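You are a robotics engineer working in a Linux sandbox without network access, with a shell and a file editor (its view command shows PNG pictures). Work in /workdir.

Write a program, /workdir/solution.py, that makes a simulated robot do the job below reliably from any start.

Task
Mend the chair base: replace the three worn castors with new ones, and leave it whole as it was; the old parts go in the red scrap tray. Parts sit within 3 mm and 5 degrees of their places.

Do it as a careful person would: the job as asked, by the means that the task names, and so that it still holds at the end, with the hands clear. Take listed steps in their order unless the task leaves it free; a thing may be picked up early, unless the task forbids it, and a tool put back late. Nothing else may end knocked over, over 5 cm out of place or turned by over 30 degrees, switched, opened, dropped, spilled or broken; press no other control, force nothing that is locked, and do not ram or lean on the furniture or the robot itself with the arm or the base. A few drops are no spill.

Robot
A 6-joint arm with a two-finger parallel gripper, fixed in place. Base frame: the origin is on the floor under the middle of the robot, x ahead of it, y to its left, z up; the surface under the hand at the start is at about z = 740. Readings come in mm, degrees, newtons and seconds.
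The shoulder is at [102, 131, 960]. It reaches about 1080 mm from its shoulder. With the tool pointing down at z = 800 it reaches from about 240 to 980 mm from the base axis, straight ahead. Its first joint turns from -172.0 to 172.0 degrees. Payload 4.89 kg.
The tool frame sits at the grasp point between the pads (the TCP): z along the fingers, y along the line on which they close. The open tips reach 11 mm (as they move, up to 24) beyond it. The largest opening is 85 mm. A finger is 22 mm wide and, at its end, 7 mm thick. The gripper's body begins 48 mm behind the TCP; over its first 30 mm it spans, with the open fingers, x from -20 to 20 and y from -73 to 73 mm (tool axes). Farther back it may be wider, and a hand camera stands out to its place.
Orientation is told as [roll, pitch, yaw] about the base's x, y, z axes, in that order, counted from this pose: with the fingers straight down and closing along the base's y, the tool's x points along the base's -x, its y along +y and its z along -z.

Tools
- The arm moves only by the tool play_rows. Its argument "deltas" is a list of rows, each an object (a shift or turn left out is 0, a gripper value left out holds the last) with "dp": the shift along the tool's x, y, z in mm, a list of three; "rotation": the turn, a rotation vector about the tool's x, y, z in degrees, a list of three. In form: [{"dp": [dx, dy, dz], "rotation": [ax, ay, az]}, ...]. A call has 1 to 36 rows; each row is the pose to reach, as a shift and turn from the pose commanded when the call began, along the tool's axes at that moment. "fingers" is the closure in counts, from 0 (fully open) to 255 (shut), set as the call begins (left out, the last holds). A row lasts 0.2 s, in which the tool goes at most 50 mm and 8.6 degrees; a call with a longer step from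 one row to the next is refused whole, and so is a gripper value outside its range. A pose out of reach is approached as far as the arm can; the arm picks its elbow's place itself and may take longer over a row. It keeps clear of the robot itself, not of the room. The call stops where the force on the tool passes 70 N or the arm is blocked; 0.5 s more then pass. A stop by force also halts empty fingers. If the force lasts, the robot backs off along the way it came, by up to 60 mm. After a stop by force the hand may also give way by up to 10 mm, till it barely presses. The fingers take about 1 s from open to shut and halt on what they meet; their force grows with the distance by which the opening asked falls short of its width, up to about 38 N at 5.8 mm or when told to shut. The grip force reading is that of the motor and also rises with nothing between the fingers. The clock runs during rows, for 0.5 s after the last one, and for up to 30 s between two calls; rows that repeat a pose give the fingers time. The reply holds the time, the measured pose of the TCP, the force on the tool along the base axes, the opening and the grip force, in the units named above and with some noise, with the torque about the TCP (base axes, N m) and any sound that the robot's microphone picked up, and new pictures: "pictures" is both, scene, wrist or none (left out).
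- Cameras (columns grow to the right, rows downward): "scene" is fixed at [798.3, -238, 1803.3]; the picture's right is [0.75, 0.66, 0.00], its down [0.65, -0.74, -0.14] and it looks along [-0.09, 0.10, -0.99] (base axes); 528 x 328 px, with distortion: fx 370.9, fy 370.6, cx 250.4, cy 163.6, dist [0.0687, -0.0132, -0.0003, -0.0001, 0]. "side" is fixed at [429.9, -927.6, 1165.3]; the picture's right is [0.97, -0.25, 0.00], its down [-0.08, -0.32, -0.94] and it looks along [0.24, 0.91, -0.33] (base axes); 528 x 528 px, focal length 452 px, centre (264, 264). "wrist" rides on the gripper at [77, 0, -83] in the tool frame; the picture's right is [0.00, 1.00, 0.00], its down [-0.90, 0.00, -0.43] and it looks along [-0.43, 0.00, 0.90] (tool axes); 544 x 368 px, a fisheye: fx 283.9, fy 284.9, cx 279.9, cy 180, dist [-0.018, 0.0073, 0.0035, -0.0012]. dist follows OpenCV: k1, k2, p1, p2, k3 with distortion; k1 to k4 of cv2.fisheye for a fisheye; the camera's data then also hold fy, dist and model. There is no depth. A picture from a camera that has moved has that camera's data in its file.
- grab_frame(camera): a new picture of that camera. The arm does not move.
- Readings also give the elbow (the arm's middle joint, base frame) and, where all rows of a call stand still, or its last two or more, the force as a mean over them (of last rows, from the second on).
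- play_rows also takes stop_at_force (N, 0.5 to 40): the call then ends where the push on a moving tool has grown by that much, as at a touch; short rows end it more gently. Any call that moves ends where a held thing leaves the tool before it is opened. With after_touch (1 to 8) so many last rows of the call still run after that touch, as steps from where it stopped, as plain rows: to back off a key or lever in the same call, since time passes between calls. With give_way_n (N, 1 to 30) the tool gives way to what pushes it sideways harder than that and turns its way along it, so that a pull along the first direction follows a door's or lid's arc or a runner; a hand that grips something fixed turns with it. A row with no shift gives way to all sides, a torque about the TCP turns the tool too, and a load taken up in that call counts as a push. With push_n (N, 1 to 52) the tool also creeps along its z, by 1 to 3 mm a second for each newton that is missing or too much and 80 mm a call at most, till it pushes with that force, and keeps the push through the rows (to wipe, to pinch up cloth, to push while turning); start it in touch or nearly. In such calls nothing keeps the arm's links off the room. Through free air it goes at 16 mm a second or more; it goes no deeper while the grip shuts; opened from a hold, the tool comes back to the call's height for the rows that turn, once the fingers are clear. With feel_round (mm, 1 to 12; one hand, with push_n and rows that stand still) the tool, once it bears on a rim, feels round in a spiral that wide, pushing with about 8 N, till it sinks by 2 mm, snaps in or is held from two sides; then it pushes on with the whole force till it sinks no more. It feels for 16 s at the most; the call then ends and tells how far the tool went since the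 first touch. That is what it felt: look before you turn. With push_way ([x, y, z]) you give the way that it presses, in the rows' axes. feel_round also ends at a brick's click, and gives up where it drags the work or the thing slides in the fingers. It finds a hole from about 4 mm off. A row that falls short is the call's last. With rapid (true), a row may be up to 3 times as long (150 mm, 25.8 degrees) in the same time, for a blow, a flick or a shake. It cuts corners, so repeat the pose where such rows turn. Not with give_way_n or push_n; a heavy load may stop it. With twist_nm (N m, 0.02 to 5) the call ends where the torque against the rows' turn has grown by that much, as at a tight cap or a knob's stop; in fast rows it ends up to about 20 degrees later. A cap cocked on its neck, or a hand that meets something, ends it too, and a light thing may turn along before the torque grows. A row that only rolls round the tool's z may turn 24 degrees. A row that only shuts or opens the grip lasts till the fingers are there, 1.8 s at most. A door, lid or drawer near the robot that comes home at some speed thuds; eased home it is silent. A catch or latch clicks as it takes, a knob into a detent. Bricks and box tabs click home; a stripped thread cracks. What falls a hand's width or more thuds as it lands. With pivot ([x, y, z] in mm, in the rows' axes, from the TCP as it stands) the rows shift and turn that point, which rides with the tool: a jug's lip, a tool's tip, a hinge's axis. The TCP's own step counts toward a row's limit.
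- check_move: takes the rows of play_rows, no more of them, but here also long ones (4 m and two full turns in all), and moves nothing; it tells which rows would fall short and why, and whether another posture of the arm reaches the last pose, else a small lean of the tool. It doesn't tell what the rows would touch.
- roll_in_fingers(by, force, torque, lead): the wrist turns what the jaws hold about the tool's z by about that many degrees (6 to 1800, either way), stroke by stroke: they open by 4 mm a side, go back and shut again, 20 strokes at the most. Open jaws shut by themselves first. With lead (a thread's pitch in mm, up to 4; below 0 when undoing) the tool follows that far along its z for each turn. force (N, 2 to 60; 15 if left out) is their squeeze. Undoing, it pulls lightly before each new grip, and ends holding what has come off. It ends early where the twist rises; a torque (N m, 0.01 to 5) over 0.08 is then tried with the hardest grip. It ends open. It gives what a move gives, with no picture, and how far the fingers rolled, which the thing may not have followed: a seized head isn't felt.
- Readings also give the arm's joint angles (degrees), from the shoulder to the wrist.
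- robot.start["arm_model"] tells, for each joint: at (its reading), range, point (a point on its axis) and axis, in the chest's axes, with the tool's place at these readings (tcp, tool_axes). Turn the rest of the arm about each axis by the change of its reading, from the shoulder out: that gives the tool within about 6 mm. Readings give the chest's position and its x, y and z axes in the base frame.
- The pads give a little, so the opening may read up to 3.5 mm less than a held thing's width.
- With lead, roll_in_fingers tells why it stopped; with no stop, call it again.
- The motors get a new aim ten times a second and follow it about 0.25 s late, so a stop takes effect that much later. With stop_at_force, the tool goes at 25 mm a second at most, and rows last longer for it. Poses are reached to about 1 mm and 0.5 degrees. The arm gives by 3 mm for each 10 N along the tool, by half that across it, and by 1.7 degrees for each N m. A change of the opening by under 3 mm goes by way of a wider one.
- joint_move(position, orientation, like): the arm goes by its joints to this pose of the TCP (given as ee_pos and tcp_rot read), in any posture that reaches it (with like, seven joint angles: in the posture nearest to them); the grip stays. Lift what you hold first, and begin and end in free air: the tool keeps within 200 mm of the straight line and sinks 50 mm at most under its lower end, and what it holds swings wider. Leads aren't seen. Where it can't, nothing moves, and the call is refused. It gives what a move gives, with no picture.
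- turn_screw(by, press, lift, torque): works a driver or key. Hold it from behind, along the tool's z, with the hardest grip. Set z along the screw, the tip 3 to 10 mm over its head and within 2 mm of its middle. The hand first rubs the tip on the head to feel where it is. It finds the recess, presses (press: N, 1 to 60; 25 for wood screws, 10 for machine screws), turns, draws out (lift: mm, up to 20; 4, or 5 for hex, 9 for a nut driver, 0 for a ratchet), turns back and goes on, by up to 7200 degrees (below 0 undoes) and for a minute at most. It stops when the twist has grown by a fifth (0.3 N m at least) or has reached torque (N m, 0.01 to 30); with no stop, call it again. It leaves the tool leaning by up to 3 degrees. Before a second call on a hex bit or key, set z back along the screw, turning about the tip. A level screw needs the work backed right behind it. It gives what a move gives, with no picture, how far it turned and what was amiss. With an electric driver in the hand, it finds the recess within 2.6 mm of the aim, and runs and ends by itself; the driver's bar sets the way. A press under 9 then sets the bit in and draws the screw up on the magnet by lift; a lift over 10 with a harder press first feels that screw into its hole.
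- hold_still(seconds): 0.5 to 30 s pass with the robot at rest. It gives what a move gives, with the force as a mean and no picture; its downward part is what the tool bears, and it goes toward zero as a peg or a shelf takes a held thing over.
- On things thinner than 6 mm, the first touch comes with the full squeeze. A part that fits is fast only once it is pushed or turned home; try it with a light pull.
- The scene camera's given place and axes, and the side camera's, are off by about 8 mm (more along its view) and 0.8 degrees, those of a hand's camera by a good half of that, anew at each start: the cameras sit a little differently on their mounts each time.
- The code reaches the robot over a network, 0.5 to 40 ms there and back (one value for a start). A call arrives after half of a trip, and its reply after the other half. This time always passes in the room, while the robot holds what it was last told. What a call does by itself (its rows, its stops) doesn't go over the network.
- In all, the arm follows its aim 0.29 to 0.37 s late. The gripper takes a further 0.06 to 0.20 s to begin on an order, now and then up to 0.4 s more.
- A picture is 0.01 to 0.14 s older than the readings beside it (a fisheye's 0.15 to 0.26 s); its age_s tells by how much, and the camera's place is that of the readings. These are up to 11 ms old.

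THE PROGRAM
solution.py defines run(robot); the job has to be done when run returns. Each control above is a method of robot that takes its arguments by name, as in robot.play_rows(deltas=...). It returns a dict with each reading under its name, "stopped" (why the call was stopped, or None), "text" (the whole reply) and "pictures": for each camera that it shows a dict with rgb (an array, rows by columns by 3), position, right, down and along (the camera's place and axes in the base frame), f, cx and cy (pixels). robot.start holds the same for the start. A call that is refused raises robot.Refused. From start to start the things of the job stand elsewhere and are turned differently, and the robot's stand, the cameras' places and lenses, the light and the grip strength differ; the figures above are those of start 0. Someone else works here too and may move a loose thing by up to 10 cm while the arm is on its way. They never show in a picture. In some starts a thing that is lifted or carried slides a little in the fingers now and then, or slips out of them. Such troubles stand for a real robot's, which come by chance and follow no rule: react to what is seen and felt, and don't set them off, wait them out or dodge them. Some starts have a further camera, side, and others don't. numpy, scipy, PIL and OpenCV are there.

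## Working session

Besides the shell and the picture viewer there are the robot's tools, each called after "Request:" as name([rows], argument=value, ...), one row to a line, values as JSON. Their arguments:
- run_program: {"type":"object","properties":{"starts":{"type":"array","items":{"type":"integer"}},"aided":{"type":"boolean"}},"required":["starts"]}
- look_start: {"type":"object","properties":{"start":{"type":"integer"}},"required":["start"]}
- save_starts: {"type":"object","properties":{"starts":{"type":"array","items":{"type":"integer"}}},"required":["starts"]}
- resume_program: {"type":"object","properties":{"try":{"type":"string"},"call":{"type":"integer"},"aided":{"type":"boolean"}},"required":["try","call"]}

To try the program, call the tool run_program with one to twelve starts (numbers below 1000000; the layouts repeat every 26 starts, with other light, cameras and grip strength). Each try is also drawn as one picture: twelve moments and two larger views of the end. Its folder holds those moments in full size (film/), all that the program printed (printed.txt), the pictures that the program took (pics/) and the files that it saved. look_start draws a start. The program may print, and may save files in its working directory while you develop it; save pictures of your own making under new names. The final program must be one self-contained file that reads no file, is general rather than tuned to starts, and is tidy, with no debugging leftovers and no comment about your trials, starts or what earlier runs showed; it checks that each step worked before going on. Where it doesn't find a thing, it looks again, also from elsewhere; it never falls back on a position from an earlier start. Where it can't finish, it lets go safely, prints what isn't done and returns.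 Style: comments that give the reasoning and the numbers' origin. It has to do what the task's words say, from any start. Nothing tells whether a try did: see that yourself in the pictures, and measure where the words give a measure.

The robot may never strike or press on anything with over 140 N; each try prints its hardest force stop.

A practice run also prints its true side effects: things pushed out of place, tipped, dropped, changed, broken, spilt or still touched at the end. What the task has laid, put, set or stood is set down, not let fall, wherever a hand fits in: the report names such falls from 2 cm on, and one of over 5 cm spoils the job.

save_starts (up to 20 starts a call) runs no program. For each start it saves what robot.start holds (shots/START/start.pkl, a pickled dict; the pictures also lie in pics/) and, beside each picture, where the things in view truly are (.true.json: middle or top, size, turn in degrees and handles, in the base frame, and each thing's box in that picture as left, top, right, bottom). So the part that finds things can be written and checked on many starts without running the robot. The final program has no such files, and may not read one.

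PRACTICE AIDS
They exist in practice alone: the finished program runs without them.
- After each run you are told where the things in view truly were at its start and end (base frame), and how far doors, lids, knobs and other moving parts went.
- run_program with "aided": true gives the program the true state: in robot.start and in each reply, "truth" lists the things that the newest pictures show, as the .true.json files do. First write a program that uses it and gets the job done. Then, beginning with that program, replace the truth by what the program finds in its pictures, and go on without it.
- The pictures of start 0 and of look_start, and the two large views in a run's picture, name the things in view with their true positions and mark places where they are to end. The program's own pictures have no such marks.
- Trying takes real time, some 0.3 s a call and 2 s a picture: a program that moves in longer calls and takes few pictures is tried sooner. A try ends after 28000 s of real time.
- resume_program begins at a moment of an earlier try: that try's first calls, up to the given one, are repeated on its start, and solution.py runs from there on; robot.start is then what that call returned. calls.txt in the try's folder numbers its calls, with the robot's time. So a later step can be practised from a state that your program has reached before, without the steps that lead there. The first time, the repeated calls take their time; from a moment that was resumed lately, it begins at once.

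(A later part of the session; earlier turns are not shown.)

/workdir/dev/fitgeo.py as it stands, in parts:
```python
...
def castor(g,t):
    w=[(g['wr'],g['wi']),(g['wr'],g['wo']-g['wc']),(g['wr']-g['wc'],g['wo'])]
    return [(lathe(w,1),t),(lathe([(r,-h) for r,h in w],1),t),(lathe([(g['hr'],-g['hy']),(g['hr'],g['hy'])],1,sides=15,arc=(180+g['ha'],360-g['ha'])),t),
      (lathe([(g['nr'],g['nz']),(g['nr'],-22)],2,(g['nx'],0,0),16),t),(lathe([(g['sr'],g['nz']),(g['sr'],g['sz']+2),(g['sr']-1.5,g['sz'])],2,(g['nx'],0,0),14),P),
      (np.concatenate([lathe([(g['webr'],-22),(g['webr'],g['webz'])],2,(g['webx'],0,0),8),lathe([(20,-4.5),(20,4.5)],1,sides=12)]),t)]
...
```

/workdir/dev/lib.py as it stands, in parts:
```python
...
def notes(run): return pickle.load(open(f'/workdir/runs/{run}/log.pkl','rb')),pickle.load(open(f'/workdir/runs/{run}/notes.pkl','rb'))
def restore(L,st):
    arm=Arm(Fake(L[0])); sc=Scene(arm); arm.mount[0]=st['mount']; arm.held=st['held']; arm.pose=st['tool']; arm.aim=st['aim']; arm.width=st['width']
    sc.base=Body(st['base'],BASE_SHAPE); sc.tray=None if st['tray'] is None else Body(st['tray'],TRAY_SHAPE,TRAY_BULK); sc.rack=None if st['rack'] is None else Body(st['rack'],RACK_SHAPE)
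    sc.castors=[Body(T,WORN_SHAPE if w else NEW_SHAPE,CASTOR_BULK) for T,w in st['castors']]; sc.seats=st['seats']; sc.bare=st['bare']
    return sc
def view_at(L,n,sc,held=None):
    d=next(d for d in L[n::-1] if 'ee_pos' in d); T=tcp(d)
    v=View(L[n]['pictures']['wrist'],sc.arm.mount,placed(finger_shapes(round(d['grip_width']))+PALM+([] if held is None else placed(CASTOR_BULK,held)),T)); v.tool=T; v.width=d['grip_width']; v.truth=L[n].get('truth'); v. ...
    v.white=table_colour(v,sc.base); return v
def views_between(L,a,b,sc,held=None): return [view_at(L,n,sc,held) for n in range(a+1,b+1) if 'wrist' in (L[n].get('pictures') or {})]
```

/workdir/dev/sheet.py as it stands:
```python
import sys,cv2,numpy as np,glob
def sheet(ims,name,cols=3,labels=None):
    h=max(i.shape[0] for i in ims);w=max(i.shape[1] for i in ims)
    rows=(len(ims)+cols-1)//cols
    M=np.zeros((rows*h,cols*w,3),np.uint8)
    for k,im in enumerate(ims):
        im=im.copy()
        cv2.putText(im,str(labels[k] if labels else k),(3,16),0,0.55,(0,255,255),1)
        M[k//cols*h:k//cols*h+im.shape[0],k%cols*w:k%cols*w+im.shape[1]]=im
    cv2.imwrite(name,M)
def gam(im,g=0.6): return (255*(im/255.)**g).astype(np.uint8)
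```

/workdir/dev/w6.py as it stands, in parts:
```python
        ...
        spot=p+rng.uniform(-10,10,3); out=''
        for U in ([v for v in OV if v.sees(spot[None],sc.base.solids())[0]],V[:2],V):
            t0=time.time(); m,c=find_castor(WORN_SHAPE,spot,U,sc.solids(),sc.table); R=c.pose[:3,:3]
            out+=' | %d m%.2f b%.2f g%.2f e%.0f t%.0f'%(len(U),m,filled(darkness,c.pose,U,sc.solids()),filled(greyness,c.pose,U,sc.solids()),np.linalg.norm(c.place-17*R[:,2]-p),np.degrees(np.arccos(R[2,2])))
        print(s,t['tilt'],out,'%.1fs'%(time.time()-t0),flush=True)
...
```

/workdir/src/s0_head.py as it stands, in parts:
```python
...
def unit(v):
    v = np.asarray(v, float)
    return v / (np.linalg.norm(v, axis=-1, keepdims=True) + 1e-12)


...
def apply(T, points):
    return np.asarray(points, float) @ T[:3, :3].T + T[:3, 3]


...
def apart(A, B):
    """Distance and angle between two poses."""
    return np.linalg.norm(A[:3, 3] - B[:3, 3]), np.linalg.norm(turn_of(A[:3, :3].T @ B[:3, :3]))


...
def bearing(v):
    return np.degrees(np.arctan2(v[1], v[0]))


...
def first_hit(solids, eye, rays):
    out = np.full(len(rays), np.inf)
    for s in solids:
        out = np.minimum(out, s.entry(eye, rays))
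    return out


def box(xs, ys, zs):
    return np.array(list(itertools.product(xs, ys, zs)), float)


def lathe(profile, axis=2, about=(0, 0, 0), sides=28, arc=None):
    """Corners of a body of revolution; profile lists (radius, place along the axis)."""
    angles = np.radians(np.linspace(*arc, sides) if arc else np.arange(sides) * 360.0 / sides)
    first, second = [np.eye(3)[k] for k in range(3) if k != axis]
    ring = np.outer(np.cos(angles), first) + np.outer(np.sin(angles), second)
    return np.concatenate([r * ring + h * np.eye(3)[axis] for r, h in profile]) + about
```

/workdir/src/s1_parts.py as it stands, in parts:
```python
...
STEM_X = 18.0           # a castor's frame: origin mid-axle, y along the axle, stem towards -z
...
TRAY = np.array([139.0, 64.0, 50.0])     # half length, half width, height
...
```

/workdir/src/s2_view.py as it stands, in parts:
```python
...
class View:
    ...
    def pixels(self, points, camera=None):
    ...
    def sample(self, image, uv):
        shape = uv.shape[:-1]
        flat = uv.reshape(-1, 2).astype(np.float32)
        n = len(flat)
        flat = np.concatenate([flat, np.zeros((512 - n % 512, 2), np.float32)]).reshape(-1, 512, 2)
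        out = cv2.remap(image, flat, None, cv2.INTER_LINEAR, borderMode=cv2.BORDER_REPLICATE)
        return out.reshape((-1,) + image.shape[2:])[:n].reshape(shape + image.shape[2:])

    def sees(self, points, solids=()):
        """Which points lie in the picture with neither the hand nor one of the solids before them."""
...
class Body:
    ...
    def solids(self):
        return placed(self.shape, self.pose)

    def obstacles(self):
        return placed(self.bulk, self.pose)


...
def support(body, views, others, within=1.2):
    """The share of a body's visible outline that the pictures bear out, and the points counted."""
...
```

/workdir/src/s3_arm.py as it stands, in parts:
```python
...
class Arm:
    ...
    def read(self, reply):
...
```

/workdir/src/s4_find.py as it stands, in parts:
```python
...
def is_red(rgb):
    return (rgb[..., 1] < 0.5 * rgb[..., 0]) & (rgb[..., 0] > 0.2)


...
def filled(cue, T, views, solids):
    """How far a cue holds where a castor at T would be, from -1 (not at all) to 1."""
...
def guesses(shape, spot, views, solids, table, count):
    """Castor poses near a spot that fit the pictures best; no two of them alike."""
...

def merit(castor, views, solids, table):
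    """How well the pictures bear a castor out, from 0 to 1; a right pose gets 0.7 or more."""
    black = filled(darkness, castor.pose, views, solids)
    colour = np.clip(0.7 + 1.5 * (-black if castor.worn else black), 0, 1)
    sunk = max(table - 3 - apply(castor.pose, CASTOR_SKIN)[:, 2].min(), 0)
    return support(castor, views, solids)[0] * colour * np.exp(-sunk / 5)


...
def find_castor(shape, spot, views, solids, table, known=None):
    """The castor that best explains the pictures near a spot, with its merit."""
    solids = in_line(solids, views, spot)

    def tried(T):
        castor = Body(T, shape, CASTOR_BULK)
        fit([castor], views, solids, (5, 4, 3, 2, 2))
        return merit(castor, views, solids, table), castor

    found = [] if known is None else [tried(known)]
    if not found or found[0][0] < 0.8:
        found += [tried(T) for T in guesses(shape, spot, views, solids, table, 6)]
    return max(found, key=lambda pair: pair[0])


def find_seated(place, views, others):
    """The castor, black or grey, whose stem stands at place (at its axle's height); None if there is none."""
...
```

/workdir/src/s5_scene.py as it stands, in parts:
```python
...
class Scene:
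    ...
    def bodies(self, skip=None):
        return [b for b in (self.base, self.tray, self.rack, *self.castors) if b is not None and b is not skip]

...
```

View /workdir/dev/a.png

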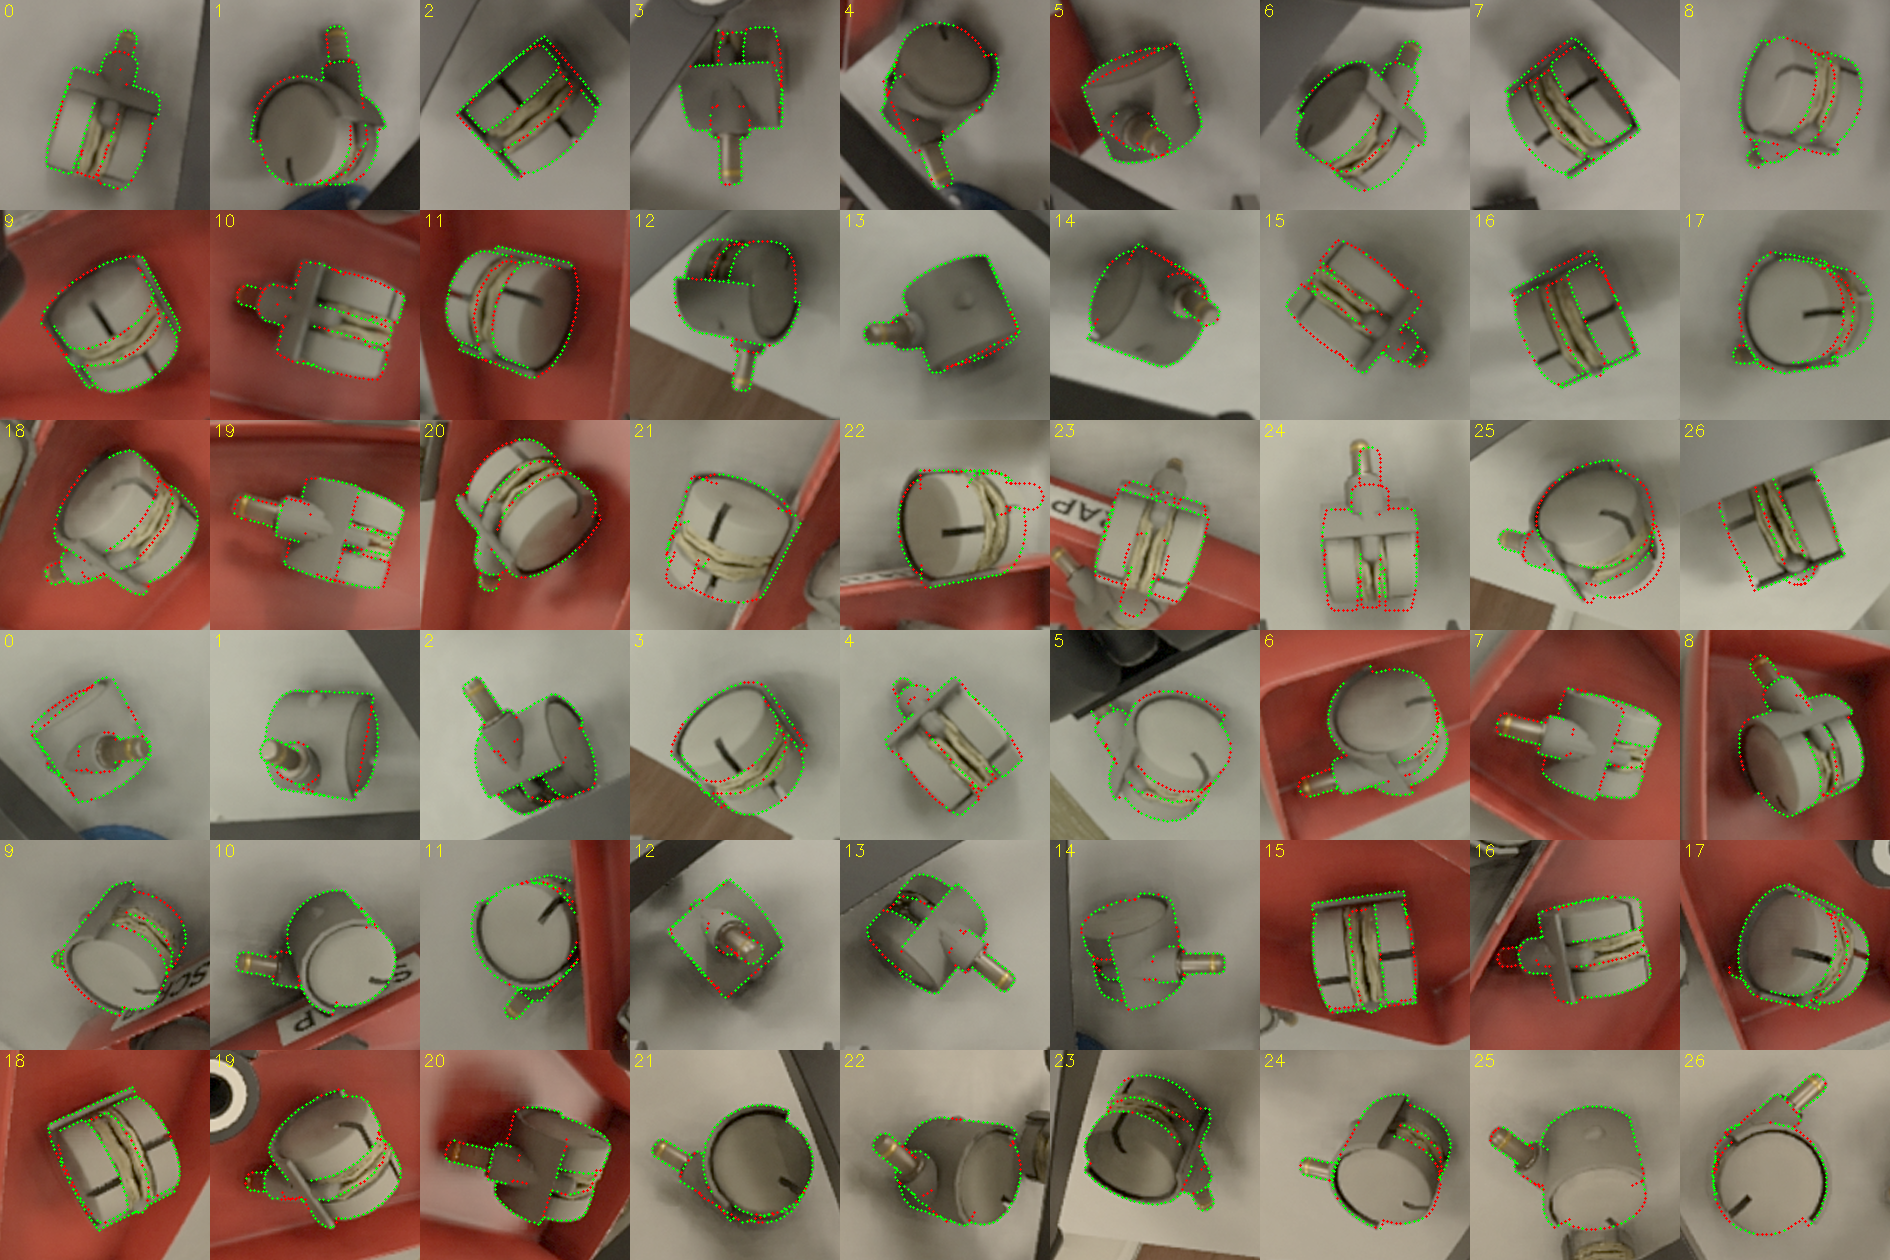

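```bash
cd /workdir && export OMP_NUM_THREADS=1 OPENBLAS_NUM_THREADS=1 && python - <<'E'
p='src/s4_find.py'; s=open(p).read()
s=s.replace('''def merit(castor, views, solids, table):
    """How well the pictures bear a castor out, from 0 to 1; a right pose gets 0.7 or more."""
    black = filled(darkness, castor.pose, views, solids)
    colour = np.clip(0.7 + 1.5 * (-black if castor.worn else black), 0, 1)
''','''def yellowness(castor, views, solids):
    """How yellow the pictures are on a worn castor's thread and stem, which tell its ends apart; 0 to 1."""
    marks = apply(castor.pose, np.concatenate([lathe([(25, -3.5), (25, 3.5)], axis=1, sides=12, arc=(25, 170)),
                                               lathe([(5.6, -40), (5.6, -47), (5.6, -54)], about=(STEM_X, 0, 0), sides=6)]))
    rgb = np.concatenate([v.sample(v.rgb, v.pixels(marks[v.sees(marks, solids + castor.solids())])) / v.white
                          for v in views])
    return ((rgb[:, 2] < 0.85 * rgb[:, 1]) & ~is_red(rgb)).sum() / max(len(rgb), 8)


def merit(castor, views, solids, table):
    """How well the pictures bear a castor out, from 0 to 1; a right pose gets 0.7 or more."""
    black = filled(darkness, castor.pose, views, solids)
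    colour = np.clip(0.7 + 1.5 * (-black if castor.worn else black), 0, 1)
    if castor.worn:
        colour *= 0.8 + 0.3 * yellowness(castor, views, solids)
''')
s=s.replace("guesses(shape, spot, views, solids, table, 6)]","guesses(shape, spot, views, solids, table, 8)]")
s=s.replace('''    return max(found, key=lambda pair: pair[0])


def find_seated''','''        # A fit may have stuck halfway, so the best one is begun once more.
        found.append(tried(max(found, key=lambda pair: pair[0])[1].pose))
    return max(found, key=lambda pair: pair[0])


def find_seated''')
open(p,'w').write(s)
E
cd dev && sed -i "s/filled(greyness,c.pose,U,sc.solids())/yellowness(c,U,sc.solids())/; s/V\[:2\],V):/V[:2],V,V+[v for v in OV if v.sees(spot[None],sc.base.solids())[0]]):/" w6.py; python w6.py 5 6 8 > l0 & python w6.py 9 13 14 > l1; wait; cat /workdir/dev/l0 /workdir/dev/l1
```

```text
5 43  | 5 m0.79 b-0.90 g0.88 e1 t43 | 2 m0.75 b-0.80 g0.82 e2 t42 | 3 m0.76 b-0.75 g0.85 e1 t43 | 8 m0.77 b-0.84 g0.87 e1 t43 8.9s
5 117  | 1 m0.64 b-0.89 g0.35 e3 t116 | 2 m0.72 b-0.76 g0.56 e1 t117 | 3 m0.71 b-0.81 g0.63 e1 t117 | 4 m0.68 b-0.83 g0.52 e1 t117 3.2s
5 42  | 3 m0.82 b-0.90 g0.72 e1 t42 | 2 m0.54 b-0.75 g0.30 e28 t137 | 3 m0.78 b-0.84 g0.76 e0 t42 | 6 m0.78 b-0.87 g0.72 e0 t42 5.5s
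6 42  | 3 m0.73 b-1.00 g0.85 e1 t43 | 2 m0.52 b-0.97 g0.68 e1 t48 | 3 m0.72 b-0.97 g0.88 e1 t41 | 6 m0.72 b-0.98 g0.86 e1 t41 4.8s
6 142  | 5 m0.66 b-0.77 g0.31 e1 t141 | 2 m0.74 b-0.65 g0.62 e0 t141 | 3 m0.74 b-0.63 g0.71 e0 t141 | 8 m0.70 b-0.71 g0.51 e0 t142 7.0s
6 43  | 3 m0.63 b-0.98 g0.50 e2 t47 | 2 m0.69 b-0.92 g0.88 e1 t43 | 3 m0.67 b-0.92 g0.86 e0 t42 | 6 m0.66 b-0.95 g0.79 e1 t43 4.8s
8 71  | 3 m0.86 b-1.00 g0.83 e1 t71 | 2 m0.58 b-0.99 g0.80 e6 t44 | 3 m0.71 b-0.98 g0.70 e2 t71 | 6 m0.76 b-0.99 g0.80 e2 t71 5.0s
8 6  | 2 m0.57 b-1.00 g0.46 e12 t131 | 2 m0.65 b-0.93 g0.60 e6 t14 | 3 m0.60 b-0.97 g0.61 e5 t12 | 5 m0.77 b-0.97 g0.81 e2 t13 4.7s
8 71  | 5 m0.76 b-0.81 g0.71 e1 t72 | 2 m0.65 b-0.90 g0.58 e3 t72 | 3 m0.60 b-0.88 g0.54 e3 t75 | 8 m0.77 b-0.84 g0.76 e1 t71 6.0s
9 117  | 2 m0.77 b-0.90 g0.43 e1 t117 | 2 m0.71 b-0.92 g0.67 e1 t117 | 3 m0.73 b-0.84 g0.60 e1 t117 | 5 m0.74 b-0.86 g0.53 e1 t117 4.8s
9 43  | 4 m0.78 b-0.99 g0.78 e1 t44 | 2 m0.77 b-0.95 g0.77 e1 t43 | 3 m0.72 b-0.97 g0.70 e1 t43 | 7 m0.74 b-0.98 g0.75 e1 t43 5.3s
9 71  | 3 m0.82 b-1.00 g0.86 e1 t71 | 2 m0.72 b-0.99 g0.65 e1 t71 | 3 m0.74 b-0.98 g0.70 e2 t71 | 6 m0.76 b-0.99 g0.75 e1 t71 5.3s
13 90  | 2 m0.75 b-0.99 g0.60 e1 t92 | 2 m0.79 b-0.87 g0.80 e2 t90 | 3 m0.77 b-0.87 g0.73 e2 t90 | 5 m0.74 b-0.91 g0.63 e2 t90 4.6s
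13 117  | 3 m0.65 b-0.69 g0.44 e1 t117 | 2 m0.78 b-0.76 g0.65 e1 t117 | 3 m0.75 b-0.80 g0.56 e1 t117 | 6 m0.73 b-0.76 g0.54 e1 t117 6.2s
13 42  | 2 m0.88 b-0.99 g0.88 e1 t42 | 2 m0.80 b-0.94 g0.83 e1 t41 | 3 m0.81 b-0.91 g0.82 e1 t41 | 5 m0.83 b-0.94 g0.84 e1 t41 4.8s
14 42  | 3 m0.84 b-1.00 g0.73 e1 t42 | 2 m0.63 b-0.99 g0.64 e2 t46 | 3 m0.77 b-0.99 g0.64 e1 t41 | 6 m0.80 b-0.99 g0.70 e1 t41 5.4s
14 90  | 4 m0.82 b-0.87 g0.66 e1 t90 | 2 m0.79 b-0.81 g0.67 e1 t90 | 3 m0.80 b-0.76 g0.69 e1 t90 | 7 m0.80 b-0.82 g0.69 e1 t90 5.5s
14 90  | 3 m0.77 b-1.00 g0.41 e0 t92 | 2 m0.78 b-0.98 g0.64 e0 t90 | 3 m0.69 b-0.98 g0.50 e1 t93 | 6 m0.71 b-0.99 g0.48 e1 t93 4.6s
```

```bash
cd /workdir/dev && export OMP_NUM_THREADS=1 OPENBLAS_NUM_THREADS=1 && cat > w7.py <<'E'
from lib import *
import glob,collections
C=collections.Counter()
for r in sorted(glob.glob('/workdir/runs/01[123]*')):
    L,N=notes(r.split('/')[-1])
    for n,d in enumerate(L):
        if d.get('stopped'): C[d['stopped'][:230]]+=1
        if 'snap' in str(d.get('heard')) and '012_start3' in r: print(n,d['ee_pos'],d['ft_force'],d.get('mean force'),d['wrist_torque'], '->',L[n+1]['ee_pos'],L[n+1]['ft_force'])
    out=[]
    for st in N:
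        if st['name']=='confirm_tray':
            sc=restore(L,st); v=view_at(L,st['call']+1,sc,st['held']); o=[s for b in sc.bodies(sc.tray) for s in b.solids()]
            g=apply(sc.tray.pose,box(np.arange(-130,131,10),np.arange(-55,56,10),[TRAY[2]]))
            ok=v.sees(g,o); ok[ok]=np.isinf(first_hit([s for c in sc.castors for s in c.obstacles()],v.eye,unit(g[ok]-v.eye)))
            red=is_red(v.sample(v.rgb,v.pixels(g[ok]))/v.white)
            out.append('%.2f/%d red %.2f/%d'%(*support(sc.tray,[v],o,3),red.mean(),ok.sum()))
    print(r[-10:],out)
for k,v in C.items(): print(v,k)
for s in (5,6,8,9,13,14):
    L,N=notes(f'013_start{s}'); st=[x for x in N if x['name']=='dropped'][0]
    sc=restore(L,st); V=views_between(L,st['call'],st['after']['call'],sc); out=[]
    for seat in sc.seats:
        c=find_seated(apply(seat,STEM_X*X),V,sc.base.solids())
        out.append(None if c is None else '%s %.1f %.1f s%.2f'%(c.worn,*apart(c.pose,seat),support(c,V,sc.base.solids())[0]))
    print(s,out,[round(bearing(x[:3,0]),1) for x in sc.seats])
E
python w7.py
```

```text
011_start0 ['0.90/220 red 0.99/150', '0.73/258 red 0.97/151', '0.87/214 red 0.93/123']
012_start1 ['0.72/345 red 1.00/312', '0.84/261 red 0.91/200', '0.92/266 red 0.84/161']
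012_start2 ['0.78/224 red 0.93/269', '0.74/278 red 0.97/276']
99 [580.7, -346.0, 879.6] [-0.9, 1.7, 7.1] None [-0.23, -0.01, 0.07] -> [580.7, -345.9, 879.6] [-0.6, -0.7, 0.0]
142 [580.7, 110.4, 878.9] [-2.0, -0.9, 13.2] None [-0.16, -0.02, 0.03] -> [580.7, 110.4, 878.9] [0.0, 0.6, 0.4]
185 [415.0, -123.9, 882.5] [-0.1, 0.9, 1.3] None [0.03, -0.03, -0.04] -> [415.0, -124.0, 882.6] [0.3, 0.0, -0.3]
012_start3 ['0.97/257 red 0.97/218', '0.95/227 red 0.97/179', '0.80/325 red 0.99/183']
012_start4 ['0.97/246 red 0.97/220', '0.82/315 red 1.00/259', '0.81/322 red 0.99/203']
13_start13 []
13_start14 []
013_start5 []
013_start6 []
013_start8 []
013_start9 []
2 stopped in row 8: the force on the tool changed by as much as was asked; the commanded pose now lies on the row's line, as far along as the tool got
5 stopped in row 6: the force on the tool changed by as much as was asked; the commanded pose now lies on the row's line, as far along as the tool got
4 stopped in row 7: the force on the tool changed by as much as was asked; the commanded pose now lies on the row's line, as far along as the tool got
2 stopped in row 10: the force on the tool changed by as much as was asked; the commanded pose now lies on the row's line, as far along as the tool got
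1 stopped in row 22: the force on the tool changed by as much as was asked; the commanded pose now lies on the row's line, as far along as the tool got
1 stopped in row 3: the force on the tool changed by as much as was asked; the commanded pose now lies on the row's line, as far along as the tool got
2 stopped in row 5: the force on the tool changed by as much as was asked; the commanded pose now lies on the row's line, as far along as the tool got
2 stopped in row 23: the force on the tool changed by as much as was asked; the commanded pose now lies on the row's line, as far along as the tool got
1 stopped in row 15: the held thing left the tool; the commanded pose is now the measured one
2 stopped in row 24: the force on the tool changed by as much as was asked; the commanded pose now lies on the row's line, as far along as the tool got
2 stopped in row 11: the force on the tool changed by as much as was asked; the commanded pose now lies on the row's line, as far along as the tool got
1 stopped in row 4: the force on the tool changed by as much as was asked; the commanded pose now lies on the row's line, as far along as the tool got
5 ['False 0.8 0.0 s0.91', None, None, None, 'False 1.1 0.0 s0.90'] [np.float64(-90.0), np.float64(-89.6), np.float64(-90.2), np.float64(-90.1), np.float64(-89.9)]
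6 ['False 1.0 0.3 s0.84', None, None, None, 'False 1.2 0.2 s0.94'] [np.float64(-89.5), np.float64(-89.9), np.float64(-90.3), np.float64(-89.4), np.float64(-89.7)]
8 ['False 0.5 0.4 s0.90', None, None, None, 'False 0.5 0.3 s0.93'] [np.float64(-90.1), np.float64(-89.9), np.float64(-90.1), np.float64(-89.8), np.float64(-89.7)]
9 ['False 1.1 0.3 s0.92', None, None, None, 'False 0.9 0.3 s0.94'] [np.float64(-89.6), np.float64(-90.2), np.float64(-90.0), np.float64(-90.0), np.float64(-89.6)]
13 ['False 0.4 0.1 s0.95', None, None, None, 'False 0.6 0.0 s0.94'] [np.float64(-90.1), np.float64(-89.8), np.float64(-90.2), np.float64(-89.7), np.float64(-89.8)]
14 ['False 0.4 0.1 s0.94', None, None, None, 'False 0.4 0.1 s0.93'] [np.float64(-89.9), np.float64(-90.1), np.float64(-90.1), np.float64(-90.2), np.float64(-89.9)]
```

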